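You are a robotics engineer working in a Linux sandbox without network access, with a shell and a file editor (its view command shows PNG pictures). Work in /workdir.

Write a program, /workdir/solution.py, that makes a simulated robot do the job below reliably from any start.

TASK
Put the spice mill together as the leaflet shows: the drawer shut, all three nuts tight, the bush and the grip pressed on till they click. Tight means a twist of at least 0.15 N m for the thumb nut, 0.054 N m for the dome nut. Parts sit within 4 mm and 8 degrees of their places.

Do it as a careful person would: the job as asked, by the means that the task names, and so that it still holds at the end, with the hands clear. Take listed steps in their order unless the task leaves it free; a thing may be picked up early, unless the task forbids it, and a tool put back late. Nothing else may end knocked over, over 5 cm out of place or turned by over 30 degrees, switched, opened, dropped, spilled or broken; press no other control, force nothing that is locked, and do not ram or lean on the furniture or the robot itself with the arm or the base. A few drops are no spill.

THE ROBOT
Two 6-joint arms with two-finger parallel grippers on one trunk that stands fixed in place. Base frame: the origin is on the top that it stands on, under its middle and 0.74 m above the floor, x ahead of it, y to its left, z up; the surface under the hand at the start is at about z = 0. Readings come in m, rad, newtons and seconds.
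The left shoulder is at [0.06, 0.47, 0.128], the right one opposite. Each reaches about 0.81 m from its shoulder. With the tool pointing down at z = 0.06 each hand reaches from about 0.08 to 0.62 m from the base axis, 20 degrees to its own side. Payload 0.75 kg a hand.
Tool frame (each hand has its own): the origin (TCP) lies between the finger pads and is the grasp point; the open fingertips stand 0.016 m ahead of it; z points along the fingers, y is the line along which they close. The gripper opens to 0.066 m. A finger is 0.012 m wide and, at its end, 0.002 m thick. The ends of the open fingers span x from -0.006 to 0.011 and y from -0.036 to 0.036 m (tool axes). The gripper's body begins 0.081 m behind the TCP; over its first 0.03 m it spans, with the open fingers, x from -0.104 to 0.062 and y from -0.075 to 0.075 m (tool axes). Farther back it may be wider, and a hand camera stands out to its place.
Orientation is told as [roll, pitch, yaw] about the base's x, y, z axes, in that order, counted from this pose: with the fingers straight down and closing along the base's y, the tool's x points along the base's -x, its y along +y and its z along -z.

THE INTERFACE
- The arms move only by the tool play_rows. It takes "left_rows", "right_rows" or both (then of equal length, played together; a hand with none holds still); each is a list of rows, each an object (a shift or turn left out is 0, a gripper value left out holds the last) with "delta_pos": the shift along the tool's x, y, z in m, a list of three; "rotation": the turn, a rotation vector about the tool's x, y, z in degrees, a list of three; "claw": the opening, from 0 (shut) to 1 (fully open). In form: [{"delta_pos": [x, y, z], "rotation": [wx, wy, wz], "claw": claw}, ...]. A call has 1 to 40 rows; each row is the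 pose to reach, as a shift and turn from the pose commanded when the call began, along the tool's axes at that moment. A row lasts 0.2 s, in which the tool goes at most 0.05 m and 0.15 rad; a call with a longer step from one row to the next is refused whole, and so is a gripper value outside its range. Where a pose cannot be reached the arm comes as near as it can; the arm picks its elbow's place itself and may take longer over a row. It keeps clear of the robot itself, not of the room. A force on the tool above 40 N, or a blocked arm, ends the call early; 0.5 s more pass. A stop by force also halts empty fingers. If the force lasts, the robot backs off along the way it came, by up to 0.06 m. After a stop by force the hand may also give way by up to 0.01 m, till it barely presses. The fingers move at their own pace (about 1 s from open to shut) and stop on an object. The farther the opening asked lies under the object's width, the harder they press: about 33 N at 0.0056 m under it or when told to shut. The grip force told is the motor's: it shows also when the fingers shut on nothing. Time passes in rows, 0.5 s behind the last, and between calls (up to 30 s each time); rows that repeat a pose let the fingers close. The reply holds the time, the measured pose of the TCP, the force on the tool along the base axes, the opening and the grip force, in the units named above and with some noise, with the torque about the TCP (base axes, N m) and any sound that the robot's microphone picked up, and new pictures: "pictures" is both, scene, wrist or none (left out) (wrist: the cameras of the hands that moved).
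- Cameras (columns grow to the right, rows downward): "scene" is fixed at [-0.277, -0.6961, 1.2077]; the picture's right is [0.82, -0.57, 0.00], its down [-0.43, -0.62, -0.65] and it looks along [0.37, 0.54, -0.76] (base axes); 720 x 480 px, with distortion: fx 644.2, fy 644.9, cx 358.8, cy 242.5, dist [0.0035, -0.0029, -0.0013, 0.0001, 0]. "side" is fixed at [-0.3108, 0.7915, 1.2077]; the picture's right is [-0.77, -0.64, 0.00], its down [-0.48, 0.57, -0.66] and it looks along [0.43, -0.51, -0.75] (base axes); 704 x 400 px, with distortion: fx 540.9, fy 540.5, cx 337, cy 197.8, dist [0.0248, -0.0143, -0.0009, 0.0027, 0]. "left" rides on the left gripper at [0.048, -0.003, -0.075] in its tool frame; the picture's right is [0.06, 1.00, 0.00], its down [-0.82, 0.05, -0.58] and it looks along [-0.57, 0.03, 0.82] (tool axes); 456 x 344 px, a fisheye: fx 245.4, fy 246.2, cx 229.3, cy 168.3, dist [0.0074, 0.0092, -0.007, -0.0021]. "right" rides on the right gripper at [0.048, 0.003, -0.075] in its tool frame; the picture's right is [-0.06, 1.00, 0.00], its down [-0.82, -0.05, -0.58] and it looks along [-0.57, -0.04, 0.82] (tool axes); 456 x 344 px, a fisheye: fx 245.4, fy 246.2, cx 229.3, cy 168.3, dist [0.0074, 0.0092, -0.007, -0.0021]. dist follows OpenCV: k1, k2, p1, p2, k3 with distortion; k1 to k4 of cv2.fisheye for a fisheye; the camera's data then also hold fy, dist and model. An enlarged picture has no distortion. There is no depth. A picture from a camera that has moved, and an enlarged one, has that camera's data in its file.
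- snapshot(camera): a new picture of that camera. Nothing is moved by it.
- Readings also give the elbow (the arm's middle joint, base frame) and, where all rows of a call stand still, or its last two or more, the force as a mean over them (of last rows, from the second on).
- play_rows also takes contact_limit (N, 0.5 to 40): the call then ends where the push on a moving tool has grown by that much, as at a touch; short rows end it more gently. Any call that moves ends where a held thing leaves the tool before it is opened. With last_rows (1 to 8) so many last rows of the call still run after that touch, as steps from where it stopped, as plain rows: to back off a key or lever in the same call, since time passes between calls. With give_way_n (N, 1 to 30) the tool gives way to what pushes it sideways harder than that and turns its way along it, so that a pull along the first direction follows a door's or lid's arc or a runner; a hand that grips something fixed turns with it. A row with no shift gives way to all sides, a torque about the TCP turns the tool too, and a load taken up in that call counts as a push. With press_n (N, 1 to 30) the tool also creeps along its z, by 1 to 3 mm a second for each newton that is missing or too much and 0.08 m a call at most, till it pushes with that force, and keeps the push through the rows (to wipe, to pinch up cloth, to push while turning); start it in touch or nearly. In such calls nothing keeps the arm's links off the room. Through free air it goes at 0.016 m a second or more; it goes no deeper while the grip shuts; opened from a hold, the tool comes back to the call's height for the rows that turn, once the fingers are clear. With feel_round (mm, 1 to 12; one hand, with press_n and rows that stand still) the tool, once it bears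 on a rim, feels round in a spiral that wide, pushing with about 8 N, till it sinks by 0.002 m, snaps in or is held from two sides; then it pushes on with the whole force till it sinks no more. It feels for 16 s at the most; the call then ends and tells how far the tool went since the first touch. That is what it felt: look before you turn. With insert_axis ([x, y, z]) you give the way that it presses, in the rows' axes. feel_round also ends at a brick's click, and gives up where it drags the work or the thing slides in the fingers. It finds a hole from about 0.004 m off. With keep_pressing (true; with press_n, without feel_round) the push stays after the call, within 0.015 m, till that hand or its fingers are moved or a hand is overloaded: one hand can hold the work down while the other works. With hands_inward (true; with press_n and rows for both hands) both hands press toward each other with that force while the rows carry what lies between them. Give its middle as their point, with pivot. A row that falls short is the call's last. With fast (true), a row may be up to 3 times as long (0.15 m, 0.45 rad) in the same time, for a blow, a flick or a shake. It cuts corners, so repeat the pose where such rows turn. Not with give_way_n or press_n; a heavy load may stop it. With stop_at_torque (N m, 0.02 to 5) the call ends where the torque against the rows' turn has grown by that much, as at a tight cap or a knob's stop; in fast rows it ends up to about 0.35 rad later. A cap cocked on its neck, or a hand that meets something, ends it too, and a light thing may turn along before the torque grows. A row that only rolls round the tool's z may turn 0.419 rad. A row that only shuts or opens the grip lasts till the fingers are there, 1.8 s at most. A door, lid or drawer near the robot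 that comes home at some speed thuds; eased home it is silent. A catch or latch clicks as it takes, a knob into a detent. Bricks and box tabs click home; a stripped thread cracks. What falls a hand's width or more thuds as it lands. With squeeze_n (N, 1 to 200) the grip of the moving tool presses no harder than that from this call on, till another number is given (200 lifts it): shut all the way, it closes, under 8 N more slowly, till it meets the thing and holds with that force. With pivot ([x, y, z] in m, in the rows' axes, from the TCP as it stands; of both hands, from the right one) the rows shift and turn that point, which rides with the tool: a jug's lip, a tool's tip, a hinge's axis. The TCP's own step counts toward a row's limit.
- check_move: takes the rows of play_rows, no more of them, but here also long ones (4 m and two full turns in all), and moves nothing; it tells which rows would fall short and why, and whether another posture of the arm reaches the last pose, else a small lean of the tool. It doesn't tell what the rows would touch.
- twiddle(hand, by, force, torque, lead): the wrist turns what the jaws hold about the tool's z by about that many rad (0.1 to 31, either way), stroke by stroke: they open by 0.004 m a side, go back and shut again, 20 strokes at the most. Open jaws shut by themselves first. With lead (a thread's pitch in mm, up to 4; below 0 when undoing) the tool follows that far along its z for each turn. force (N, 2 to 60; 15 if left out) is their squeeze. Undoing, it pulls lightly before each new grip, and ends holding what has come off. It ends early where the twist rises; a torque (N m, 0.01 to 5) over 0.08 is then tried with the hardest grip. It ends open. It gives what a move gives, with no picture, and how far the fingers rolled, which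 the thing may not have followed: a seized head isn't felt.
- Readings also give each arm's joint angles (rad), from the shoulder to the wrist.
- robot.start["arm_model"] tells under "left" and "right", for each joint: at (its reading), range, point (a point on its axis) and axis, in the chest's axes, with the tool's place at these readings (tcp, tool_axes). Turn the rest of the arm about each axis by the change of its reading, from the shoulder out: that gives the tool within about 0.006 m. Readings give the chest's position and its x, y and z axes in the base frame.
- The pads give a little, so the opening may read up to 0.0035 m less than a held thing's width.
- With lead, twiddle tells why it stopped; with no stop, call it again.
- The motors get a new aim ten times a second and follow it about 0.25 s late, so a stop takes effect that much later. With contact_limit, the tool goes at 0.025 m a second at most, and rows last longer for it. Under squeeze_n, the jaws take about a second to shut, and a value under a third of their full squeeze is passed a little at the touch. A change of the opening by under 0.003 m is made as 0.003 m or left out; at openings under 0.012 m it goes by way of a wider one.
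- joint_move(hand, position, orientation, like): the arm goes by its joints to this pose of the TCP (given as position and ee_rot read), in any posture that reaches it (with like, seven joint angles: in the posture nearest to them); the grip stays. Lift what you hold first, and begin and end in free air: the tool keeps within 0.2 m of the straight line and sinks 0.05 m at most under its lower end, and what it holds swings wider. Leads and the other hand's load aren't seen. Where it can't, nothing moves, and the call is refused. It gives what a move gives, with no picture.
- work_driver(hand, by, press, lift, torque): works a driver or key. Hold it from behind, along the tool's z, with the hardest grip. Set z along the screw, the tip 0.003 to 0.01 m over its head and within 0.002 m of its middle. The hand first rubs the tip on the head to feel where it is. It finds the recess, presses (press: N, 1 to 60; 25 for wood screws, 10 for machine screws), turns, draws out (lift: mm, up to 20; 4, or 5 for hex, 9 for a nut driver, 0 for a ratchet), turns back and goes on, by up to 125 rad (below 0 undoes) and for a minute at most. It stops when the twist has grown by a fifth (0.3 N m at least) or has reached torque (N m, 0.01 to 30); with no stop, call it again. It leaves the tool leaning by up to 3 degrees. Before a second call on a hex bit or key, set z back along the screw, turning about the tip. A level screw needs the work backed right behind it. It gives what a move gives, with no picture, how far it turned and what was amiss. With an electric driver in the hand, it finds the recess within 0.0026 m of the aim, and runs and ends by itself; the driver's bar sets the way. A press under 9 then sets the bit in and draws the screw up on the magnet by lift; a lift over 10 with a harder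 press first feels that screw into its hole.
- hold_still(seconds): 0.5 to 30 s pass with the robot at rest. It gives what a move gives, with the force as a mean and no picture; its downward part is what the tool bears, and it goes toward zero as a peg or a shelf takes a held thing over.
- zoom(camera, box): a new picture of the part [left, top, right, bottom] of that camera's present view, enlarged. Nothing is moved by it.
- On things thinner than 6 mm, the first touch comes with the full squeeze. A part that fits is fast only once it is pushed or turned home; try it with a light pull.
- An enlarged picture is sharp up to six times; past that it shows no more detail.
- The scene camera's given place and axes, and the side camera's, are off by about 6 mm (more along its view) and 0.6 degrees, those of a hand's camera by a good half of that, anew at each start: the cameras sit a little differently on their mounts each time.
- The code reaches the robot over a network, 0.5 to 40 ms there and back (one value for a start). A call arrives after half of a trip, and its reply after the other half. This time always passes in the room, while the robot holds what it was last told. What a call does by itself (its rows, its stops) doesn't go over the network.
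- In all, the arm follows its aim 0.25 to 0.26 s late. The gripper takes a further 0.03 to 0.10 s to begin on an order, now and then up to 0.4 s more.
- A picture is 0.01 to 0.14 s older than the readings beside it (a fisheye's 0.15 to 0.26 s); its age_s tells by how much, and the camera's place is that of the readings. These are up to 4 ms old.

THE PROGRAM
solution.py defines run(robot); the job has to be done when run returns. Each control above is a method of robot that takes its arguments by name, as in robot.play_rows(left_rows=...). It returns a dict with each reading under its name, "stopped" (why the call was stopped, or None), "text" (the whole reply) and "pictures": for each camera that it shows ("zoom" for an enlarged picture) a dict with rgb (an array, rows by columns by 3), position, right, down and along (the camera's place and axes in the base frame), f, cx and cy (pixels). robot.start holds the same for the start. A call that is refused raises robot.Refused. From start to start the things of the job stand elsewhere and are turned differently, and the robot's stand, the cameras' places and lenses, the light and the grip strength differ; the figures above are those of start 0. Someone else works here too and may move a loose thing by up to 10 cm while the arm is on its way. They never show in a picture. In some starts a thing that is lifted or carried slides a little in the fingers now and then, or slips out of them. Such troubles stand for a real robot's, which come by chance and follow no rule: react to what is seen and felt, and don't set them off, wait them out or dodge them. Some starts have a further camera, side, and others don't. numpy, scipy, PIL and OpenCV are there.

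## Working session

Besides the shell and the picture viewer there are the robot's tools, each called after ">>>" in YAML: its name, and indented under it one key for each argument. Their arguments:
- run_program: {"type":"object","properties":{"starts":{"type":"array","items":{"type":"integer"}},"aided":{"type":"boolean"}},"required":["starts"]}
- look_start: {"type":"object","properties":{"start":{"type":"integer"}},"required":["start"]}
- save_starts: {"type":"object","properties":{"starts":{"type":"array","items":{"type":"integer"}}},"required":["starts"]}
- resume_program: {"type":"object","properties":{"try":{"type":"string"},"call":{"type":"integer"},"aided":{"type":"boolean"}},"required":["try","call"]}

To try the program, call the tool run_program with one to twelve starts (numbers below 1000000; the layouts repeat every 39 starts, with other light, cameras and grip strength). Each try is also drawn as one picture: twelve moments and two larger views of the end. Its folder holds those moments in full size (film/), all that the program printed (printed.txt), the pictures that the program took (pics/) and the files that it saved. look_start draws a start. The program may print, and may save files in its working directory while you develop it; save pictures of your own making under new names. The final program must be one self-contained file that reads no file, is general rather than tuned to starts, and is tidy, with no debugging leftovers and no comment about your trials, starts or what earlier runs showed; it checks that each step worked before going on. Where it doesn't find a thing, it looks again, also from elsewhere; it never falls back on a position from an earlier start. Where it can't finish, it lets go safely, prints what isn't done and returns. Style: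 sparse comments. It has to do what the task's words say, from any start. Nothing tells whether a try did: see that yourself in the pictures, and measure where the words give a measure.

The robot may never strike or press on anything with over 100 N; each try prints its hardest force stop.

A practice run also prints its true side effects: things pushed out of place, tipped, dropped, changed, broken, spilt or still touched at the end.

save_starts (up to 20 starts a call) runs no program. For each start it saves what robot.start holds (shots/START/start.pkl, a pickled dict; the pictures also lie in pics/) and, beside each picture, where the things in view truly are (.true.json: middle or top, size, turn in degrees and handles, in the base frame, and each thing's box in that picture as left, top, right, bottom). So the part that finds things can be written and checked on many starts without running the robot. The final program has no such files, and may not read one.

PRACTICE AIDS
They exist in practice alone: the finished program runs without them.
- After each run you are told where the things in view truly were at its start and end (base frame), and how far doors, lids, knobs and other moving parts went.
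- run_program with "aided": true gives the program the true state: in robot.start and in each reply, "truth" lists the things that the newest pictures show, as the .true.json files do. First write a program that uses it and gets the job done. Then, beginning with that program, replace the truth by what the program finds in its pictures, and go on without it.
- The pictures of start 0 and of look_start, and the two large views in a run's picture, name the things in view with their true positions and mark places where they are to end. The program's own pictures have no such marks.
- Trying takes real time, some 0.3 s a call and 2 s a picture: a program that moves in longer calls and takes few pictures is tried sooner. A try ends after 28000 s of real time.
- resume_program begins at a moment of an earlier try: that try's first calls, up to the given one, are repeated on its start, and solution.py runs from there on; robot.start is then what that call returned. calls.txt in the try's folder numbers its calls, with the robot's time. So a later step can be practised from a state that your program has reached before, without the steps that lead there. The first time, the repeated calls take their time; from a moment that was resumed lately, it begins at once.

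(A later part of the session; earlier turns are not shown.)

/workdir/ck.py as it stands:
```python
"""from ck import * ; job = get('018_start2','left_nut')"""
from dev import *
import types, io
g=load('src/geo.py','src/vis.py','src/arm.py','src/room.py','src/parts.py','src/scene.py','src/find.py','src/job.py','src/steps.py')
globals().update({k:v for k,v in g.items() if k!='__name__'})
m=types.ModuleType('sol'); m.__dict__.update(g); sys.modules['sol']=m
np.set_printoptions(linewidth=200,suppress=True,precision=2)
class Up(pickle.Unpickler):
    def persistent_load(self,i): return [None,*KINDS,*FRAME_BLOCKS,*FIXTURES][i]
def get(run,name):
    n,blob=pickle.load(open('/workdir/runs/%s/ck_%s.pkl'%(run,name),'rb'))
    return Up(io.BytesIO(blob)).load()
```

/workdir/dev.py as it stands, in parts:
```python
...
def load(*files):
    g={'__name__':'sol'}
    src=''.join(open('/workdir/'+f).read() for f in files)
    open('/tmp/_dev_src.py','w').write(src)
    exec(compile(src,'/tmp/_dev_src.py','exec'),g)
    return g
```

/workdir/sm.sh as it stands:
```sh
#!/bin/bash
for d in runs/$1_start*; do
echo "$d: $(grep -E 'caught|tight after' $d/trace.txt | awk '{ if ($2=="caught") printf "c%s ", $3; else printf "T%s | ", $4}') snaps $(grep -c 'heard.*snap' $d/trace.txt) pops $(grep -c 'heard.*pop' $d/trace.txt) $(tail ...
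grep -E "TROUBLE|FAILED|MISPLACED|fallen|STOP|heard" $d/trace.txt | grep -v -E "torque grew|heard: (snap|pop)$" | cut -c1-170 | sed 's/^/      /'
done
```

```bash
cd /workdir && cat > t86.py <<'EOF'
from ck import *
for run,a,b in (('042_start120',744,761),):
    LOG=pickle.load(open('runs/%s/log.pkl'%run,'rb'))
    for e in LOG:
        if e['tag']=='move' and a<=e['n']<=b: print(run[-3:],e['n'],e['side'],e['held'][1][:3,3]*1000,'q',e['read']+e['zero'],'open %.1f'%(e['opening']*1000),e['f'],(e['stopped'] or '')[:90])
EOF
OMP_NUM_THREADS=1 python3 t86.py; grep -h "settle False" runs/042_*/trace.txt | head; grep -h "settle True" runs/042_*/trace.txt | awk '{print $4}' | sort -n | uniq -c | tr '\n' ' '
```

```text
120 744 right [ -0.79   2.24 203.18] q [1.08 0.42 1.06 0.   1.29 0.01] open 18.7 [3.3 5.7 1.9] 
120 745 right [ -0.79   1.36 195.12] q [1.08 0.41 1.09 0.   1.26 0.01] open 18.7 [3.7 6.6 2. ] 
120 746 right [ -1.45   0.75 194.79] q [1.08 0.41 1.1  0.   1.26 0.01] open 18.7 [3.8 6.9 1.4] 
120 747 right [ -1.49   0.24 196.48] q [1.08 0.41 1.1  0.   1.26 0.01] open 18.7 [3.2 5.8 1.4] 
120 748 right [  0.12   0.58 202.94] q [1.07 0.41 1.08 0.01 1.28 0.  ] open 18.5 [2.9 4.3 1.4] 
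120 749 right [  0.21   0.68 198.15] q [1.07 0.41 1.1  0.01 1.26 0.  ] open 18.5 [1.6 4.2 2.4] 
120 750 right [ -0.15  -1.22 190.85] q [1.07 0.41 1.12 0.01 1.25 0.  ] open 18.5 [2.4 5.9 1.1] 
120 751 right [  0.24  -0.89 196.64] q [1.07 0.41 1.1  0.01 1.26 0.  ] open 18.5 [2.3 5.5 1.6] 
120 752 right [  0.44  -0.33 198.56] q [1.07 0.41 1.1  0.01 1.26 0.  ] open 18.5 [2.4 4.8 1. ] 
120 753 right [  0.38  -0.52 195.99] q [1.07 0.41 1.1  0.01 1.26 0.  ] open 18.5 [3.4 4.6 1.8] 
120 754 right [ -1.47   1.06 198.05] q [1.08 0.41 1.1  0.01 1.26 0.01] open 18.5 [3.1 4.5 1.5] 
120 755 right [ -1.15   0.95 196.53] q [1.08 0.41 1.1  0.01 1.25 0.01] open 18.5 [2.  4.6 0.9] 
120 756 right [ -0.99   1.33 196.98] q [1.08 0.41 1.1  0.01 1.25 0.01] open 18.5 [2.1 3.2 1.2] 
120 757 right [ -1.3    0.67 195.05] q [1.08 0.41 1.11 0.01 1.25 0.01] open 18.5 [1.7 4.2 1.6] 
120 758 right [ -1.55   0.05 193.16] q [1.08 0.4  1.12 0.01 1.25 0.01] open 18.5 [1.9 4.6 1.2] 
120 759 right [ -0.8    1.03 198.87] q [1.08 0.41 1.1  0.01 1.26 0.  ] open 18.5 [2.7 3.5 1.2] 
120 760 right [  0.58   0.6  196.85] q [1.07 0.41 1.11 0.01 1.25 0.  ] open 18.5 [2.1 3.2 2. ] 
120 761 right [ -0.21  -0.95 193.16] q [1.07 0.4  1.12 0.01 1.25 0.  ] open 18.5 [2.6 4.3 0.9] 
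761   settle False 16 [ 0.28 -0.95  0.88] -> [-0.3   1.37  2.84 -0.07 -0.02 -0.16]
    169 0     126 1     163 2      99 3      60 4      50 5      42 6      25 7      12 8      10 9       5 10       6 11       3 12       3 13       1 14       1 15       2 16 
```

>>> run_program:
  starts: [151,152,153,183,162,117,118,121,124,126,127,131]
  aided: true

```text
start 151: the program ran to its end; ended at 1705 s after 1195 calls; force stops 0; side effects: none; picture: runs/045_start151/film.png
truly, at the start (base frame, m): mill drawer middle [0.298, 0.129, 0.021], turned -110.0 degrees; grinding spindle middle [0.243, 0.304, 0.01], turned -3.0 degrees; grinding ring middle [0.235, -0.096, 0.01], turned 19.0 degrees; brass hopper middle [0.464, -0.043, 0.018], turned -23.0 degrees; mill bridge middle [0.142, 0.26, 0.006], turned -81.0 degrees; spacer middle [0.487, -0.272, 0.006], turned -131.0 degrees; notched collar middle [0.147, -0.044, 0.005], turned -168.0 degrees; mill crank middle [0.318, -0.445, 0.012], turned 147.0 degrees; thumb nut middle [0.201, -0.191, 0.007], turned 119.0 degrees; thumb nut middle [0.24, -0.247, 0.007], turned 68.0 degrees; nylon bush middle [0.222, 0.044, 0.009], turned -20.0 degrees; dome nut middle [0.505, -0.375, 0.01], turned -79.0 degrees; crank grip middle [0.214, -0.31, 0.013], turned 103.0 degrees
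truly, at the end (base frame, m): mill drawer middle [0.313, -0.099, 0.033], turned -90.0 degrees; grinding spindle middle [0.335, -0.099, 0.125], turned -180.0 degrees; grinding ring middle [0.335, -0.1, 0.097], turned 112.0 degrees; brass hopper middle [0.335, -0.1, 0.112], turned 165.0 degrees; mill bridge middle [0.335, -0.099, 0.137], turned -90.0 degrees; spacer middle [0.335, -0.1, 0.157], turned -99.0 degrees; notched collar middle [0.335, -0.099, 0.167], turned 159.0 degrees; mill crank middle [0.335, -0.138, 0.182], turned -89.0 degrees; thumb nut middle [0.335, -0.038, 0.147], turned -120.0 degrees; thumb nut middle [0.335, -0.162, 0.147], turned 101.0 degrees; nylon bush middle [0.335, -0.099, 0.143], turned -45.0 degrees; dome nut middle [0.335, -0.099, 0.193], turned -129.0 degrees; crank grip middle [0.336, -0.18, 0.194], turned -14.0 degrees

start 152: the program ran to its end; ended at 1415 s after 977 calls; force stops 0; side effects: none; picture: runs/045_start152/film.png
truly, at the start (base frame, m): mill drawer middle [0.216, 0.336, 0.021], turned -79.0 degrees; grinding spindle middle [0.052, 0.226, 0.01], turned -103.0 degrees; grinding ring middle [0.296, 0.453, 0.01], turned -26.0 degrees; brass hopper middle [0.342, 0.198, 0.018], turned -180.0 degrees; mill bridge middle [0.126, 0.606, 0.006], turned -165.0 degrees; spacer middle [0.333, -0.121, 0.006], turned 78.0 degrees; notched collar middle [0.196, -0.017, 0.005], turned -142.0 degrees; mill crank middle [0.25, -0.109, 0.012], turned -157.0 degrees; thumb nut middle [0.084, -0.037, 0.007], turned 41.0 degrees; thumb nut middle [0.364, -0.177, 0.007], turned 149.0 degrees; nylon bush middle [0.344, 0.05, 0.009], turned -5.0 degrees; dome nut middle [0.29, -0.306, 0.01], turned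 -165.0 degrees; crank grip middle [0.386, -0.08, 0.013], turned 64.0 degrees; leaflet middle [0.525, 0.265, 0.133], turned -98.0 degrees; spindle block middle [0.345, 0.35, 0.011], turned -90.0 degrees
truly, at the end (base frame, m): mill drawer middle [0.213, 0.15, 0.033], turned -90.0 degrees; grinding spindle middle [0.235, 0.15, 0.125], turned 89.0 degrees; grinding ring middle [0.236, 0.149, 0.097], turned -12.0 degrees; brass hopper middle [0.236, 0.148, 0.112], turned 15.0 degrees; mill bridge middle [0.236, 0.15, 0.137], turned -90.0 degrees; spacer middle [0.236, 0.15, 0.157], turned 84.0 degrees; notched collar middle [0.236, 0.15, 0.167], turned -149.0 degrees; mill crank middle [0.235, 0.11, 0.181], turned -90.0 degrees; thumb nut middle [0.235, 0.212, 0.147], turned 124.0 degrees; thumb nut middle [0.235, 0.088, 0.147], turned -143.0 degrees; dome nut middle [0.236, 0.149, 0.193], turned -117.0 degrees; crank grip middle [0.235, 0.069, 0.193], turned -37.0 degrees; spindle block middle [0.345, 0.35, 0.011], turned -90.0 degrees; leaflet middle [0.525, 0.265, 0.133], turned -98.0 degrees; cumin jar middle [0.615, -0.52, 0.046], turned -58.0 degrees; oregano jar middle [0.625, -0.41, 0.046], turned -76.0 degrees

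start 153: the program ran to its end; ended at 1437 s after 985 calls; force stops 0; side effects: none; picture: runs/045_start153/film.png
truly, at the start (base frame, m): mill drawer middle [0.233, 0.054, 0.021], turned -100.0 degrees; grinding spindle middle [0.421, -0.018, 0.01], turned 129.0 degrees; grinding ring middle [0.163, -0.102, 0.01], turned -13.0 degrees; brass hopper middle [0.192, 0.209, 0.018], turned 87.0 degrees; mill bridge middle [0.206, 0.32, 0.006], turned -147.0 degrees; spacer middle [0.396, -0.429, 0.006], turned 175.0 degrees; notched collar middle [0.444, -0.222, 0.005], turned -73.0 degrees; mill crank middle [0.206, -0.369, 0.012], turned -78.0 degrees; thumb nut middle [0.165, -0.204, 0.007], turned -5.0 degrees; thumb nut middle [0.028, -0.268, 0.007], turned -48.0 degrees; nylon bush middle [0.261, -0.288, 0.009], turned 176.0 degrees; dome nut middle [0.394, -0.315, 0.01], turned -159.0 degrees; crank grip middle [0.313, -0.269, 0.013], turned 99.0 degrees; split peas jar middle [0.665, 0.5, 0.09], turned -85.0 degrees; leaflet middle [0.615, -0.256, 0.133], turned -87.0 degrees; spindle block middle [0.395, 0.05, 0.011], turned -90.0 degrees
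truly, at the end (base frame, m): mill drawer middle [0.263, -0.149, 0.033], turned -90.0 degrees; grinding spindle middle [0.285, -0.151, 0.126], turned 89.0 degrees; grinding ring middle [0.285, -0.151, 0.097], turned -151.0 degrees; brass hopper middle [0.284, -0.152, 0.112], turned 60.0 degrees; mill bridge middle [0.285, -0.151, 0.137], turned 90.0 degrees; spacer middle [0.285, -0.151, 0.157], turned -144.0 degrees; notched collar middle [0.285, -0.152, 0.167], turned -72.0 degrees; mill crank middle [0.284, -0.191, 0.18], turned -91.0 degrees; thumb nut middle [0.285, -0.088, 0.147], turned 124.0 degrees; thumb nut middle [0.285, -0.212, 0.147], turned 142.0 degrees; nylon bush middle [0.285, -0.151, 0.143], turned -153.0 degrees; dome nut middle [0.285, -0.152, 0.194], turned 39.0 degrees; crank grip middle [0.283, -0.233, 0.191], turned 113.0 degrees; split peas jar middle [0.665, 0.5, 0.09], turned -85.0 degrees

start 183: the program ran to its end; ended at 1447 s after 1027 calls; force stops 0; side effects: none; picture: runs/045_start183/film.png
truly, at the start (base frame, m): mill drawer middle [0.097, -0.169, 0.021], turned -170.0 degrees; grinding spindle middle [0.555, 0.085, 0.01], turned -112.0 degrees; grinding ring middle [0.162, 0.012, 0.01], turned -107.0 degrees; brass hopper middle [0.439, 0.194, 0.018], turned -17.0 degrees; mill bridge middle [0.302, 0.051, 0.006], turned 41.0 degrees; spacer middle [0.275, -0.314, 0.006], turned -8.0 degrees; notched collar middle [0.417, -0.38, 0.005], turned 84.0 degrees; mill crank middle [0.283, -0.499, 0.012], turned 127.0 degrees; thumb nut middle [0.227, -0.184, 0.007], turned 179.0 degrees; thumb nut middle [0.408, -0.084, 0.007], turned -156.0 degrees; nylon bush middle [0.356, -0.332, 0.009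], turned 102.0 degrees; dome nut middle [0.07, -0.284, 0.01], turned -144.0 degrees; crank grip middle [0.238, -0.385, 0.013], turned -23.0 degrees; leaflet middle [0.663, -0.298, 0.133], turned -103.0 degrees
truly, at the end (base frame, m): mill drawer middle [0.313, -0.2, 0.033], turned -90.0 degrees; grinding spindle middle [0.335, -0.2, 0.125], turned -90.0 degrees; grinding ring middle [0.334, -0.2, 0.097], turned -57.0 degrees; brass hopper middle [0.335, -0.199, 0.112], turned 27.0 degrees; mill bridge middle [0.335, -0.2, 0.137], turned 90.0 degrees; spacer middle [0.336, -0.2, 0.157], turned -64.0 degrees; notched collar middle [0.335, -0.201, 0.167], turned 104.0 degrees; mill crank middle [0.335, -0.24, 0.181], turned -90.0 degrees; thumb nut middle [0.335, -0.262, 0.147], turned 33.0 degrees; thumb nut middle [0.335, -0.138, 0.147], turned 115.0 degrees; nylon bush middle [0.335, -0.2, 0.143], turned 105.0 degrees; dome nut middle [0.335, -0.2, 0.193], turned -103.0 degrees; crank grip middle [0.335, -0.281, 0.194], turned -58.0 degrees

start 162: the program ran to its end; ended at 1410 s after 964 calls; force stops 0; side effects: none; picture: runs/045_start162/film.png
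truly, at the start (base frame, m): mill drawer middle [0.172, 0.019, 0.021], turned 135.0 degrees; grinding spindle middle [0.303, 0.516, 0.016], turned -54.0 degrees; grinding ring middle [0.426, 0.396, 0.01], turned -21.0 degrees; brass hopper middle [0.121, 0.226, 0.018], turned -175.0 degrees; mill bridge middle [0.263, 0.486, 0.006], turned -55.0 degrees; spacer middle [0.107, -0.089, 0.006], turned 23.0 degrees; notched collar middle [0.471, -0.01, 0.005], turned -162.0 degrees; mill crank middle [0.206, -0.277, 0.012], turned 177.0 degrees; thumb nut middle [0.456, -0.107, 0.007], turned 0.0 degrees; thumb nut middle [0.182, -0.101, 0.007], turned 30.0 degrees; nylon bush middle [0.158, -0.193, 0.009], turned 3.0 degrees; dome nut middle [0.259, -0.127, 0.01], turned -26.0 degrees; crank grip middle [0.265, -0.178, 0.013], turned -164.0 degrees; spindle block middle [0.445, 0.2, 0.011], turned -90.0 degrees; leaflet middle [0.667, 0.103, 0.133], turned -102.0 degrees
truly, at the end (base frame, m): mill drawer middle [0.313, 0.001, 0.033], turned -90.0 degrees; grinding spindle middle [0.335, 0.001, 0.125], turned -178.0 degrees; grinding ring middle [0.334, 0.0, 0.097], turned 13.0 degrees; brass hopper middle [0.334, 0.0, 0.112], turned 1.0 degrees; mill bridge middle [0.334, 0.001, 0.137], turned 90.0 degrees; spacer middle [0.335, 0.001, 0.157], turned 49.0 degrees; notched collar middle [0.334, 0.001, 0.167], turned -149.0 degrees; mill crank middle [0.335, -0.038, 0.182], turned -89.0 degrees; thumb nut middle [0.335, 0.062, 0.147], turned 86.0 degrees; thumb nut middle [0.335, -0.062, 0.147], turned -154.0 degrees; nylon bush middle [0.334, 0.001, 0.143], turned -100.0 degrees; dome nut middle [0.335, 0.001, 0.193], turned -136.0 degrees; crank grip middle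 [0.336, -0.079, 0.194], turned -161.0 degrees; spindle block middle [0.445, 0.2, 0.011], turned -90.0 degrees

start 117: the program ran to its end; ended at 1519 s after 1053 calls; force stops 0; side effects: none; picture: runs/045_start117/film.png
truly, at the start (base frame, m): mill drawer middle [0.104, 0.1, 0.021], turned -91.0 degrees; grinding spindle middle [0.306, 0.481, 0.01], turned 40.0 degrees; grinding ring middle [0.201, -0.002, 0.01], turned -79.0 degrees; brass hopper middle [0.101, 0.286, 0.018], turned -2.0 degrees; mill bridge middle [0.378, 0.332, 0.006], turned 153.0 degrees; spacer middle [0.274, -0.114, 0.006], turned -139.0 degrees; notched collar middle [0.211, -0.126, 0.005], turned 119.0 degrees; mill crank middle [0.392, -0.149, 0.012], turned 67.0 degrees; thumb nut middle [0.44, -0.027, 0.007], turned 46.0 degrees; thumb nut middle [0.44, -0.36, 0.007], turned -18.0 degrees; nylon bush middle [0.197, -0.062, 0.009], turned 127.0 degrees; dome nut middle [0.237, -0.208, 0.01], turned -45.0 degrees; crank grip middle [0.329, -0.413, 0.013], turned -1.0 degrees; spindle block middle [0.445, 0.2, 0.011], turned -90.0 degrees; leaflet middle [0.643, 0.07, 0.133], turned -94.0 degrees
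truly, at the end (base frame, m): mill drawer middle [0.313, 0.001, 0.033], turned -90.0 degrees; grinding spindle middle [0.335, 0.001, 0.125], turned -179.0 degrees; grinding ring middle [0.336, 0.0, 0.097], turned 176.0 degrees; brass hopper middle [0.336, -0.001, 0.112], turned -166.0 degrees; mill bridge middle [0.335, 0.0, 0.137], turned 90.0 degrees; spacer middle [0.335, 0.0, 0.157], turned 141.0 degrees; notched collar middle [0.334, 0.0, 0.167], turned 11.0 degrees; mill crank middle [0.335, -0.038, 0.182], turned -89.0 degrees; thumb nut middle [0.335, 0.062, 0.147], turned 156.0 degrees; thumb nut middle [0.335, -0.062, 0.147], turned 167.0 degrees; nylon bush middle [0.335, 0.0, 0.143], turned 141.0 degrees; dome nut middle [0.335, 0.001, 0.193], turned -164.0 degrees; crank grip middle [0.336, -0.08, 0.194], turned -37.0 degrees; spindle block middle [0.445, 0.2, 0.011], turned -90.0 degrees

start 118: the program ran to its end; ended at 1339 s after 921 calls; force stops 0; side effects: none; picture: runs/045_start118/film.png
truly, at the start (base frame, m): mill drawer middle [0.164, 0.17, 0.021], turned 59.0 degrees; grinding spindle middle [0.483, 0.256, 0.01], turned -124.0 degrees; grinding ring middle [0.28, 0.16, 0.01], turned 4.0 degrees; brass hopper middle [0.411, 0.43, 0.018], turned -4.0 degrees; mill bridge middle [0.218, 0.447, 0.006], turned -67.0 degrees; spacer middle [0.197, 0.049, 0.006], turned 111.0 degrees; notched collar middle [0.213, -0.113, 0.005], turned -81.0 degrees; mill crank middle [0.178, -0.358, 0.012], turned 166.0 degrees; thumb nut middle [0.416, -0.485, 0.007], turned 123.0 degrees; thumb nut middle [0.438, -0.178, 0.007], turned 23.0 degrees; nylon bush middle [0.373, -0.155, 0.009], turned -15.0 degrees; dome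 nut middle [0.354, -0.411, 0.01], turned -38.0 degrees; crank grip middle [0.487, -0.309, 0.013], turned 8.0 degrees; spindle block middle [0.445, 0.2, 0.011], turned -90.0 degrees; leaflet middle [0.658, -0.013, 0.133], turned -88.0 degrees
truly, at the end (base frame, m): mill drawer middle [0.313, -0.001, 0.033], turned -90.0 degrees; grinding spindle middle [0.335, 0.001, 0.125], turned -179.0 degrees; grinding ring middle [0.335, -0.001, 0.097], turned 80.0 degrees; brass hopper middle [0.335, -0.002, 0.112], turned 130.0 degrees; mill bridge middle [0.334, 0.001, 0.137], turned 90.0 degrees; spacer middle [0.335, 0.001, 0.157], turned 89.0 degrees; notched collar middle [0.334, 0.001, 0.167], turned -85.0 degrees; mill crank middle [0.335, -0.038, 0.182], turned -89.0 degrees; thumb nut middle [0.335, -0.062, 0.147], turned -59.0 degrees; thumb nut middle [0.335, 0.062, 0.147], turned 117.0 degrees; nylon bush middle [0.334, 0.001, 0.143], turned -24.0 degrees; dome nut middle [0.334, 0.002, 0.193], turned -99.0 degrees; crank grip middle [0.335, -0.079, 0.194], turned -56.0 degrees; spindle block middle [0.445, 0.2, 0.011], turned -90.0 degrees

start 121: the program ran to its end; ended at 1426 s after 991 calls; force stops 0; side effects: none; picture: runs/045_start121/film.png
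truly, at the start (base frame, m): mill drawer middle [0.179, 0.233, 0.021], turned 82.0 degrees; grinding spindle middle [0.412, 0.114, 0.01], turned -132.0 degrees; grinding ring middle [0.295, 0.272, 0.01], turned -142.0 degrees; brass hopper middle [0.284, 0.384, 0.018], turned 165.0 degrees; mill bridge middle [0.412, 0.398, 0.006], turned 63.0 degrees; spacer middle [0.205, -0.326, 0.006], turned 108.0 degrees; notched collar middle [0.355, -0.151, 0.005], turned -121.0 degrees; mill crank middle [0.158, -0.109, 0.012], turned 59.0 degrees; thumb nut middle [0.252, 0.116, 0.007], turned -159.0 degrees; thumb nut middle [0.418, -0.359, 0.007], turned 155.0 degrees; nylon bush middle [0.213, -0.023, 0.009], turned 63.0 degrees; dome nut middle [0.355, -0.268, 0.01], turned 26.0 degrees; crank grip middle [0.414, -0.215, 0.013], turned 79.0 degrees; spindle block middle [0.445, 0.2, 0.011], turned -90.0 degrees; leaflet middle [0.665, 0.01, 0.133], turned -100.0 degrees
truly, at the end (base frame, m): mill drawer middle [0.313, -0.001, 0.033], turned -90.0 degrees; grinding spindle middle [0.336, 0.0, 0.125], turned -176.0 degrees; grinding ring middle [0.335, 0.001, 0.097], turned 97.0 degrees; brass hopper middle [0.336, 0.001, 0.112], turned -59.0 degrees; mill bridge middle [0.336, 0.0, 0.137], turned -90.0 degrees; spacer middle [0.335, -0.001, 0.157], turned -154.0 degrees; notched collar middle [0.336, -0.001, 0.167], turned -157.0 degrees; mill crank middle [0.335, -0.04, 0.181], turned -91.0 degrees; thumb nut middle [0.335, 0.062, 0.147], turned 17.0 degrees; thumb nut middle [0.335, -0.062, 0.147], turned -20.0 degrees; nylon bush middle [0.336, 0.0, 0.143], turned 44.0 degrees; dome nut middle [0.336, -0.001, 0.193], turned -31.0 degrees; crank grip middle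 [0.335, -0.082, 0.193], turned -122.0 degrees; spindle block middle [0.445, 0.2, 0.011], turned -90.0 degrees

start 124: the program ran to its end; ended at 1388 s after 946 calls; force stops 1, the hardest at 54 N; side effects: none; picture: runs/045_start124/film.png
truly, at the start (base frame, m): mill drawer middle [0.276, 0.06, 0.021], turned 91.0 degrees; grinding spindle middle [0.425, 0.046, 0.01], turned 78.0 degrees; grinding ring middle [0.158, 0.02, 0.01], turned -21.0 degrees; brass hopper middle [0.133, 0.235, 0.018], turned 27.0 degrees; mill bridge middle [0.325, 0.415, 0.006], turned 15.0 degrees; spacer middle [0.328, -0.393, 0.006], turned 37.0 degrees; notched collar middle [0.221, -0.197, 0.005], turned -158.0 degrees; mill crank middle [0.461, -0.102, 0.012], turned 122.0 degrees; thumb nut middle [0.206, -0.056, 0.007], turned -7.0 degrees; thumb nut middle [0.14, -0.091, 0.007], turned -21.0 degrees; nylon bush middle [0.253, -0.285, 0.009], turned -97.0 degrees; dome nut middle [0.325, -0.293, 0.01], turned 128.0 degrees; crank grip middle [0.068, -0.287, 0.013], turned 24.0 degrees; leaflet middle [0.657, -0.21, 0.133], turned -79.0 degrees
truly, at the end (base frame, m): mill drawer middle [0.313, -0.099, 0.033], turned -90.0 degrees; grinding spindle middle [0.336, -0.1, 0.125], turned -91.0 degrees; grinding ring middle [0.336, -0.1, 0.097], turned 80.0 degrees; brass hopper middle [0.335, -0.101, 0.112], turned -135.0 degrees; mill bridge middle [0.336, -0.1, 0.137], turned -90.0 degrees; spacer middle [0.336, -0.1, 0.157], turned 98.0 degrees; notched collar middle [0.336, -0.101, 0.167], turned -175.0 degrees; mill crank middle [0.335, -0.14, 0.181], turned -91.0 degrees; thumb nut middle [0.335, -0.162, 0.147], turned -179.0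 degrees; thumb nut middle [0.335, -0.038, 0.147], turned 168.0 degrees; nylon bush middle [0.336, -0.1, 0.143], turned -82.0 degrees; dome nut middle [0.336, -0.101, 0.193], turned -141.0 degrees; crank grip middle [0.335, -0.182, 0.193], turned 102.0 degrees

start 126: the program ran to its end; ended at 1307 s after 838 calls; force stops 0; side effects: none; picture: runs/045_start126/film.png
truly, at the start (base frame, m): mill drawer middle [0.134, 0.067, 0.021], turned 74.0 degrees; grinding spindle middle [0.267, 0.499, 0.01], turned 139.0 degrees; grinding ring middle [0.452, 0.07, 0.01], turned 159.0 degrees; brass hopper middle [0.287, 0.222, 0.018], turned 77.0 degrees; mill bridge middle [0.579, 0.247, 0.006], turned 20.0 degrees; spacer middle [0.441, -0.089, 0.006], turned 36.0 degrees; notched collar middle [0.244, -0.262, 0.005], turned 44.0 degrees; mill crank middle [0.394, -0.199, 0.012], turned -55.0 degrees; thumb nut middle [0.257, -0.386, 0.007], turned -56.0 degrees; thumb nut middle [0.245, -0.079, 0.007], turned 84.0 degrees; nylon bush middle [0.488, -0.219, 0.009], turned -174.0 degrees; dome nut middle [0.423, -0.405, 0.01], turned -152.0 degrees; crank grip middle [0.257, -0.178, 0.013], turned -139.0 degrees; spindle block middle [0.445, 0.2, 0.011], turned -90.0 degrees; leaflet middle [0.624, -0.101, 0.133], turned -89.0 degrees
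truly, at the end (base frame, m): mill drawer middle [0.313, -0.001, 0.033], turned -90.0 degrees; grinding spindle middle [0.335, 0.0, 0.125], turned -177.0 degrees; grinding ring middle [0.335, 0.001, 0.097], turned 176.0 degrees; brass hopper middle [0.335, 0.001, 0.112], turned -119.0 degrees; mill bridge middle [0.335, 0.0, 0.137], turned -90.0 degrees; spacer middle [0.335, 0.0, 0.157], turned 20.0 degrees; notched collar middle [0.335, 0.0, 0.167], turned 126.0 degrees; mill crank middle [0.336, -0.039, 0.182], turned -90.0 degrees; thumb nut middle [0.335, -0.062, 0.147], turned 131.0 degrees; thumb nut middle [0.335, 0.062, 0.147], turned 73.0 degrees; nylon bush middle [0.335, 0.0, 0.143], turned -148.0 degrees; dome nut middle [0.336, 0.0, 0.193], turned -174.0 degrees; crank grip middle [0.336, -0.081, 0.194], turned -47.0 degrees; spindle block middle [0.445, 0.2, 0.011], turned -90.0 degrees

start 127: the program ran to its end; ended at 1959 s after 1385 calls; force stops 0; side effects: none; picture: runs/045_start127/film.png
truly, at the start (base frame, m): mill drawer middle [0.188, 0.028, 0.021], turned 81.0 degrees; grinding spindle middle [0.414, 0.07, 0.01], turned 177.0 degrees; grinding ring middle [0.196, 0.146, 0.01], turned -60.0 degrees; brass hopper middle [0.287, 0.445, 0.018], turned -89.0 degrees; mill bridge middle [0.309, 0.564, 0.006], turned -157.0 degrees; spacer middle [0.164, -0.295, 0.006], turned -3.0 degrees; notched collar middle [0.311, -0.322, 0.005], turned 26.0 degrees; mill crank middle [0.424, -0.106, 0.012], turned -44.0 degrees; thumb nut middle [0.347, -0.047, 0.007], turned 73.0 degrees; thumb nut middle [0.196, -0.105, 0.007], turned -71.0 degrees; nylon bush middle [0.464, 0.104, 0.009], turned 110.0 degrees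; dome nut middle [0.353, -0.186, 0.01], turned 119.0 degrees; crank grip middle [0.414, -0.191, 0.013], turned -153.0 degrees; spindle block middle [0.445, 0.3, 0.011], turned -90.0 degrees; leaflet middle [0.659, 0.145, 0.133], turned -97.0 degrees
truly, at the end (base frame, m): mill drawer middle [0.313, 0.099, 0.033], turned -90.0 degrees; grinding spindle middle [0.336, 0.1, 0.125], turned 90.0 degrees; grinding ring middle [0.336, 0.1, 0.097], turned -103.0 degrees; brass hopper middle [0.337, 0.099, 0.112], turned 60.0 degrees; mill bridge middle [0.336, 0.1, 0.137], turned 90.0 degrees; spacer middle [0.336, 0.1, 0.157], turned 82.0 degrees; notched collar middle [0.336, 0.1, 0.167], turned -7.0 degrees; mill crank middle [0.336, 0.061, 0.182], turned -90.0 degrees; thumb nut middle [0.335, 0.162, 0.147], turned -147.0 degrees; thumb nut middle [0.335, 0.038, 0.147], turned 148.0 degrees; nylon bush middle [0.336, 0.1, 0.143], turned 89.0 degrees; dome nut middle [0.336, 0.1, 0.193], turned 172.0 degrees; crank grip middle [0.336, 0.02, 0.194], turned -68.0 degrees; spindle block middle [0.445, 0.3, 0.011], turned -90.0 degrees

start 131: the program ran to its end; ended at 1428 s after 972 calls; force stops 0; side effects: none; picture: runs/045_start131/film.png
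truly, at the start (base frame, m): mill drawer middle [0.166, 0.2, 0.021], turned -75.0 degrees; grinding spindle middle [0.31, 0.246, 0.01], turned 32.0 degrees; grinding ring middle [0.171, 0.319, 0.01], turned 88.0 degrees; brass hopper middle [0.361, 0.412, 0.018], turned 81.0 degrees; mill bridge middle [0.404, 0.55, 0.006], turned -29.0 degrees; spacer middle [0.248, -0.323, 0.006], turned 105.0 degrees; notched collar middle [0.241, -0.219, 0.005], turned -86.0 degrees; mill crank middle [0.398, -0.176, 0.012], turned -110.0 degrees; thumb nut middle [0.178, 0.073, 0.007], turned -164.0 degrees; thumb nut middle [0.296, -0.086, 0.007], turned -11.0 degrees; nylon bush middle [0.4, 0.081, 0.009], turned -155.0 degrees; dome nut middle [0.199, -0.296, 0.01], turned -27.0 degrees; crank grip middle [0.137, -0.28, 0.013], turned -10.0 degrees; spindle block middle [0.395, 0.25, 0.011], turned -90.0 degrees; leaflet middle [0.583, -0.046, 0.133], turned -84.0 degrees
truly, at the end (base frame, m): mill drawer middle [0.263, 0.051, 0.033], turned -90.0 degrees; grinding spindle middle [0.286, 0.049, 0.125], turned 1.0 degrees; grinding ring middle [0.285, 0.049, 0.097], turned 162.0 degrees; brass hopper middle [0.285, 0.048, 0.112], turned -142.0 degrees; mill bridge middle [0.286, 0.049, 0.137], turned -90.0 degrees; spacer middle [0.285, 0.049, 0.157], turned 45.0 degrees; notched collar middle [0.286, 0.048, 0.167], turned -3.0 degrees; mill crank middle [0.286, 0.009, 0.181], turned -90.0 degrees; thumb nut middle [0.285, -0.012, 0.147], turned -37.0 degrees; thumb nut middle [0.285, 0.112, 0.147], turned -84.0 degrees; nylon bush middle [0.286, 0.049, 0.143], turned -122.0 degrees; dome nut middle [0.286, 0.048, 0.193], turned -72.0 degrees; crank grip middle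 [0.286, -0.032, 0.193], turned -94.0 degrees; spindle block middle [0.395, 0.25, 0.011], turned -90.0 degrees
```

```bash
cd /workdir && ./sm.sh 045 | grep -v -E "left the tool|heard: thud" | cut -c1-130; sed -n '/== 14/,$p' runs/045_start153/trace.txt | grep -v -E "settle|SLACK|STOP" | cut -c1-140
```

```text
runs/045_start117: c5.40 T5.19 | c6.01 T5.25 | c8.12 T6.09 |  snaps 2 pops 0 1053 == end DONE t 1518.90
      456 TROUBLE the thumb nut slipped out of the fingers
runs/045_start118: c4.21 T5.23 | c5.95 T5.37 | c9.96 T6.01 |  snaps 2 pops 0 921 == end DONE t 1339.10
runs/045_start121: c5.52 T5.15 | c5.42 T5.16 | c7.83 T6.06 |  snaps 3 pops 1 991 == end DONE t 1426.40
runs/045_start124: c5.31 T5.34 | c3.82 T5.30 | c5.59 T5.83 |  snaps 2 pops 0 946 == end DONE t 1388.50
      528 STOP play_rows stopped in row 10 (right hand): the force on the tool passed its limit at 54 N (the readings are from aft
runs/045_start126: c5.56 T5.23 | c4.75 T5.24 | c7.45 T5.95 |  snaps 2 pops 0 838 == end DONE t 1307.00
runs/045_start127: c5.15 T5.21 | c7.26 T5.98 | c6.01 T5.63 |  snaps 2 pops 0 1385 == end DONE t 1958.60
      758 TROUBLE the fingers missed the ring
runs/045_start131: c3.56 T5.23 | c5.30 T5.22 | c5.81 T5.46 |  snaps 3 pops 1 972 == end DONE t 1428.30
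runs/045_start151: c4.37 T5.35 | c1.43 T5.73 | c5.01 T5.63 |  snaps 2 pops 0 1195 == end DONE t 1704.60
      219 MISPLACED spacer 0.01
      219 MISPLACED dome nut 0.01
      258 TROUBLE the drawer slipped out of the fingers
      374 TROUBLE the spindle does not go home
      500 TROUBLE the fingers missed the hopper
      527 TROUBLE the fingers missed the hopper
      554 TROUBLE the fingers missed the hopper
      975 TROUBLE the crank slipped out of the fingers
      1046 TROUBLE the dome nut slipped out of the fingers
runs/045_start152: c4.85 T5.15 | c4.23 T5.19 | c2.56 T5.51 |  snaps 2 pops 0 977 == end DONE t 1414.70
runs/045_start153: c4.58 T5.20 | c4.05 T5.26 | c0.60 T6.61 |  snaps 3 pops 1 985 == end DONE t 1437.20
      976     heard: snap, pop
runs/045_start162: c5.47 T5.26 | c4.81 T5.33 | c8.66 T6.01 |  snaps 2 pops 0 964 == end DONE t 1410.40
      251 TROUBLE the spindle does not go home
runs/045_start183: c3.62 T5.27 | c3.31 T5.23 | c3.20 T5.85 |  snaps 2 pops 0 1027 == end DONE t 1446.60
      201 MISPLACED grip 0.01
      311 TROUBLE the drawer does not go in
801 == 14 crank t 1133.30
801   plan crank 0.2s right final 0.70 [ -85.71 -180.65] [0. 0.] lean [10, 10]
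805   sight crank 0.31 0.31 [-0.39 -0.66  0.36] 0.09
816   hold? 0.29 0.35 [-0.64 -0.19  1.19 -0.04 -0.46 -0.15]
816   hold open 22.90 [ 1.68 -0.32 -0.93  0.36 -1.02  0.85]
818   tip 0.21 [ -0.35   0.25 193.  ] 0 [0.0]
818   enter [ -0.35   0.25 193.  ]
824   feed 4 left -1.31 [  0.48   0.12 -16.31  -0.08  -0.09  -0.25] F [3.1 4.1 1.2]
825   feed 1 left 0.42 [ 0.43  0.36  0.42 -0.17 -0.25 -0.24] F [1.3 3.9 1.4]
830   TRUE mill crank [ -0.  39. 180.] 90.00 8 [0.161, 0.199] 
830        mine [ -0.57  39.78 183.59]
830 == 15 dome_nut t 1170.30
830   plan dome nut 1.5s right final 0.00 [ 111.82 -164.65] [0. 0.] lean [0, 0]
834   sight dome nut 0.33 0.39 [-0.41  0.19  0.02] 0.00
854   hold? 0.26 0.33 [ 0.35  0.02 -1.04  0.08 -1.   -0.  ]
854   hold open 20.80 [-0.04  0.06  1.12 -0.23 -2.22  0.  ]
856   tip 0.36 [  0.78  -0.5  193.  ] 0 [0.0]
868   feed 1 left 11.94 [-0.94 -0.42 11.94  0.18  0.02  0.16] F [ 0.  -0.6  9.2]
870   feed 1 left 11.94 [-1.03 -0.73 11.94  0.06  0.13  0.06] F [ 0.1 -1.3 11.4]
874   feed 3 left 6.13 [-1.6  -0.26  6.13 -0.37  0.86  0.11] F [ 0.  -1.4 15.3]
875   roll True 2.49 M 0.03 F [-1.2 -0.3  3.2] tip [ -1.21  -1.47 183.72] 20.80
875   caught 0.60
880   roll True 2.49 M 0.05 F [-0.9 -0.8  0.7] tip [ -0.17  -1.   189.54] 20.50
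885   roll True 2.50 M -0.02 F [ 0.  -0.5  2.1] tip [ -0.19  -0.82 190.31] 20.50
887   roll True 2.48 M -0.02 F [ 1.  -0.1 -0.5] tip [ -0.93  -1.24 188.01] 20.50
889   roll True 2.49 M 0.02 F [1.3 0.6 2.9] tip [ -0.54  -1.49 187.59] 20.50
891   roll True 2.49 M 0.02 F [-0.6 -0.3  1.2] tip [ -0.32  -1.37 187.79] 20.50
893   roll True 2.49 M 0.01 F [-1.1 -2.1  0.8] tip [ -0.45  -0.99 187.17] 20.50
895   roll True 2.48 M 0.01 F [ 0.3 -0.6  0. ] tip [ -0.44  -1.27 187.18] 20.50
897   roll True 2.49 M 0.04 F [-0.2 -1.5  0.2] tip [ -0.34  -1.62 187.07] 20.50
900   roll False -1.36 M -0.03 F [-0.5 -0.9 -3.2] tip [ -1.29  -0.68 187.37] 21.30
905   roll False 0.56 M -0.01 F [-0.1 -1.1 -2.8] tip [ -0.33  -1.66 186.88] 20.50
905   tight after 6.61 stopped in row 14 (right hand): the torque grew by the amount asked; the commanded pose is now the measured one
909   roll True 1.69 M 0.02 F [0.3 1.4 0.9] tip [ -0.23  -1.46 186.99] 20.50
914   TRUE dome nut [ -0.  -2. 193.] 33.00 1 [0.183, 0.203] 
914 == 16 grip t 1355.80
918   pin 0.35 [ 1.09  1.15  1.01 -0.6   2.91 -2.12] -92.13
918   plan grip 1.4s right final 0.95 [ 29.65 -99.72] [ -2.1  -81.39] lean [35, 50]
921   sight grip 0.39 0.40 [-3.   -1.    3.27] 84.58
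921   plan grip 1.7s right final 0.97 [  26.64 -100.73] [ -2.1  -81.39] lean [35, 50]
924   sight grip 0.39 0.40 [-0.24  0.12  0.16] 84.58
940   hold? 0.31 0.37 [ 0.12  0.03 -0.44 -0.09 -0.77 -0.11]
940   hold open 26.50 [ 1.13  0.13  0.15 -0.01 -0.25 -0.  ]
942   pin 0.31 [-1.17  0.05 -1.24  0.73 -0.36 -0.96] -93.09
942   enter [ -3.46 -80.07 191.27]
955   feed 2 left -0.66 [-0.62  0.58 -8.66  0.25 -0.05 -0.11] F [-0.2  0.3  1.4]
956   feed 1 left -0.04 [-0.47  0.62 -0.04  0.14 -0.18 -0.34] F [1.  1.2 2. ]
961   TRUE crank grip [ -3. -83. 194.] 112.00 3 [0.176, 0.212] 
961        mine [ -3.69 -80.81 192.93]
961 == 17 press_grip t 1410.60
965   top [ 0.89 -1.83  0.48]
973   press 10 [-0.4 -0.2  4.3] [ 2.22 -1.66 -2.43]
974   press 15 [-0.1  0.8  8.8] [ 2.18 -2.94 -4.25]
975   press 20 [ 0.9 -0.4 11.7] [ 2.26 -3.73 -5.9 ]
976     heard: snap, pop
976   press 25 [-0.5 -1.4 16. ] [ 2.45 -5.52 -7.91]
976   press 30 [-0.5 -1.4 16. ] [ 2.45 -5.52 -7.91]
977     heard: snap
980   TRUE crank grip [ -2. -83. 191.] 113.00 5 [0.172, 0.209] 
980 == 18 aim_crank t 1430.00
984   top [ 0.74 -1.52  0.56]
984   aim -91.45
984 == 19 withdraw t 1434.30
985 == end DONE t 1437.20
```

```bash
cd /workdir && ls && wc -l src/*.py && cat final.sh && cat t72.py && ls runs | tail -30
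```

```text
__pycache__
build.sh
ck.py
cr.py
data.py
dev.py
exp
final.sh
mk.sh
mk2.sh
mont.py
mv.py
old
ov.py
pics
plot.py
runs
shots
sm.sh
solution.py
src
start0
t10.py
t11.py
t12.py
t16.py
t17.py
t18.py
t19.py
t20.py
t21.py
t22.py
t23.py
t24.py
t25.py
t26.py
t27.py
t28.py
t29.py
t30.py
t31.py
t32.py
t33.py
t34.py
t35.py
t36.py
t40.py
t41.py
t42.py
t43.py
t44.py
t45.py
t46.py
t47.py
t48.py
t50.py
t51.py
t52.py
t53.py
t54.py
t55.py
t56.py
t60.py
t61.py
t62.py
t63.py
t64.py
t65.py
t66.py
t67.py
t68.py
t69.py
t70.py
t71.py
t72.py
t73.py
t74.py
t75.py
t76.py
t77.py
t78.py
t79.py
t80.py
t81.py
t82.py
t83.py
t84.py
t85.py
t86.py
t87.py
t9.py
v
   317 src/arm.py
   354 src/find.py
   112 src/geo.py
   400 src/job.py
    15 src/main.py
   163 src/parts.py
   146 src/room.py
   215 src/scene.py
   433 src/steps.py
   258 src/vis.py
  2413 total
#!/bin/bash
cd /workdir
cat src/geo.py src/vis.py src/arm.py src/room.py src/parts.py src/scene.py src/find.py src/job.py src/steps.py src/main.py | grep -v -E '^\s*say\(' > solution.py
python3 -m py_compile solution.py; grep -n -E 'say\(|traceback|six\(' solution.py; wc solution.py
import re,glob,math,sys
for d in sorted(glob.glob('runs/%s_start*'%sys.argv[1])):
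    L=open(d+'/trace.txt').read().splitlines()
    try:
        i=[k for k,l in enumerate(L) if '== 15' in l][0]; j=[k for k,l in enumerate(L) if '== 16' in l][0]
    except IndexError: continue
    cr=[l for l in L[:i] if 'TRUE mill crank' in l][-1]
    yaw=float(cr.split(']')[1].split()[0])
    seg=L[i:j]; t=[k for k,l in enumerate(seg) if 'tight after' in l][-1]
    T=float(seg[t].split()[3])
    wind=sum(float(l.split()[3])+2.49 for l in seg[t:] if ' roll ' in l)
    rest=-90+math.degrees(wind)
    off=[l.split()[-1] for l in seg[:t] if ' roll ' in l and not 18<float(l.split()[-1])<21.7]
    print(d, 'crank',yaw,'rest %.0f'%rest,'travel %.2f'%(((yaw-rest)%360)/360),'T',T,'net %.2f'%(T-((yaw-rest)%360)/360),off, [l.split()[2] for l in seg if 'caught' in l])
038_start92
039_start56
040_start62
041_start70
042_start119
042_start120
042_start122
042_start123
042_start125
042_start128
042_start129
042_start130
042_start136
042_start137
042_start139
042_start144
043_start123
044_start144
045_start117
045_start118
045_start121
045_start124
045_start126
045_start127
045_start131
045_start151
045_start152
045_start153
045_start162
045_start183
```

```bash
cd /workdir && python3 t72.py 045 2>&1 | tail -20
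```

```text
runs/045_start117 crank 64.0 rest 206 travel 0.61 T 6.09 net 5.48 [] ['8.12']
runs/045_start118 crank 59.0 rest 204 travel 0.60 T 6.01 net 5.41 [] ['9.96']
runs/045_start121 crank 57.0 rest 205 travel 0.59 T 6.06 net 5.47 [] ['7.83']
runs/045_start124 crank 12.0 rest 185 travel 0.52 T 5.83 net 5.31 [] ['5.59']
runs/045_start126 crank 28.0 rest 206 travel 0.51 T 5.95 net 5.44 [] ['7.45']
runs/045_start127 crank -55.0 rest 194 travel 0.31 T 5.63 net 5.32 [] ['6.01']
runs/045_start131 crank 36.0 rest -44 travel 0.22 T 5.46 net 5.24 [] ['5.81']
runs/045_start151 crank 150.0 rest 65 travel 0.24 T 5.63 net 5.39 [] ['5.01']
runs/045_start152 crank -54.0 rest 233 travel 0.20 T 5.51 net 5.31 [] ['2.56']
runs/045_start153 crank 90.0 rest 149 travel 0.83 T 6.61 net 5.78 [] ['0.60']
runs/045_start162 crank 57.0 rest 203 travel 0.59 T 6.01 net 5.42 [] ['8.66']
runs/045_start183 crank 17.0 rest 167 travel 0.58 T 5.85 net 5.27 [] ['3.20']
```

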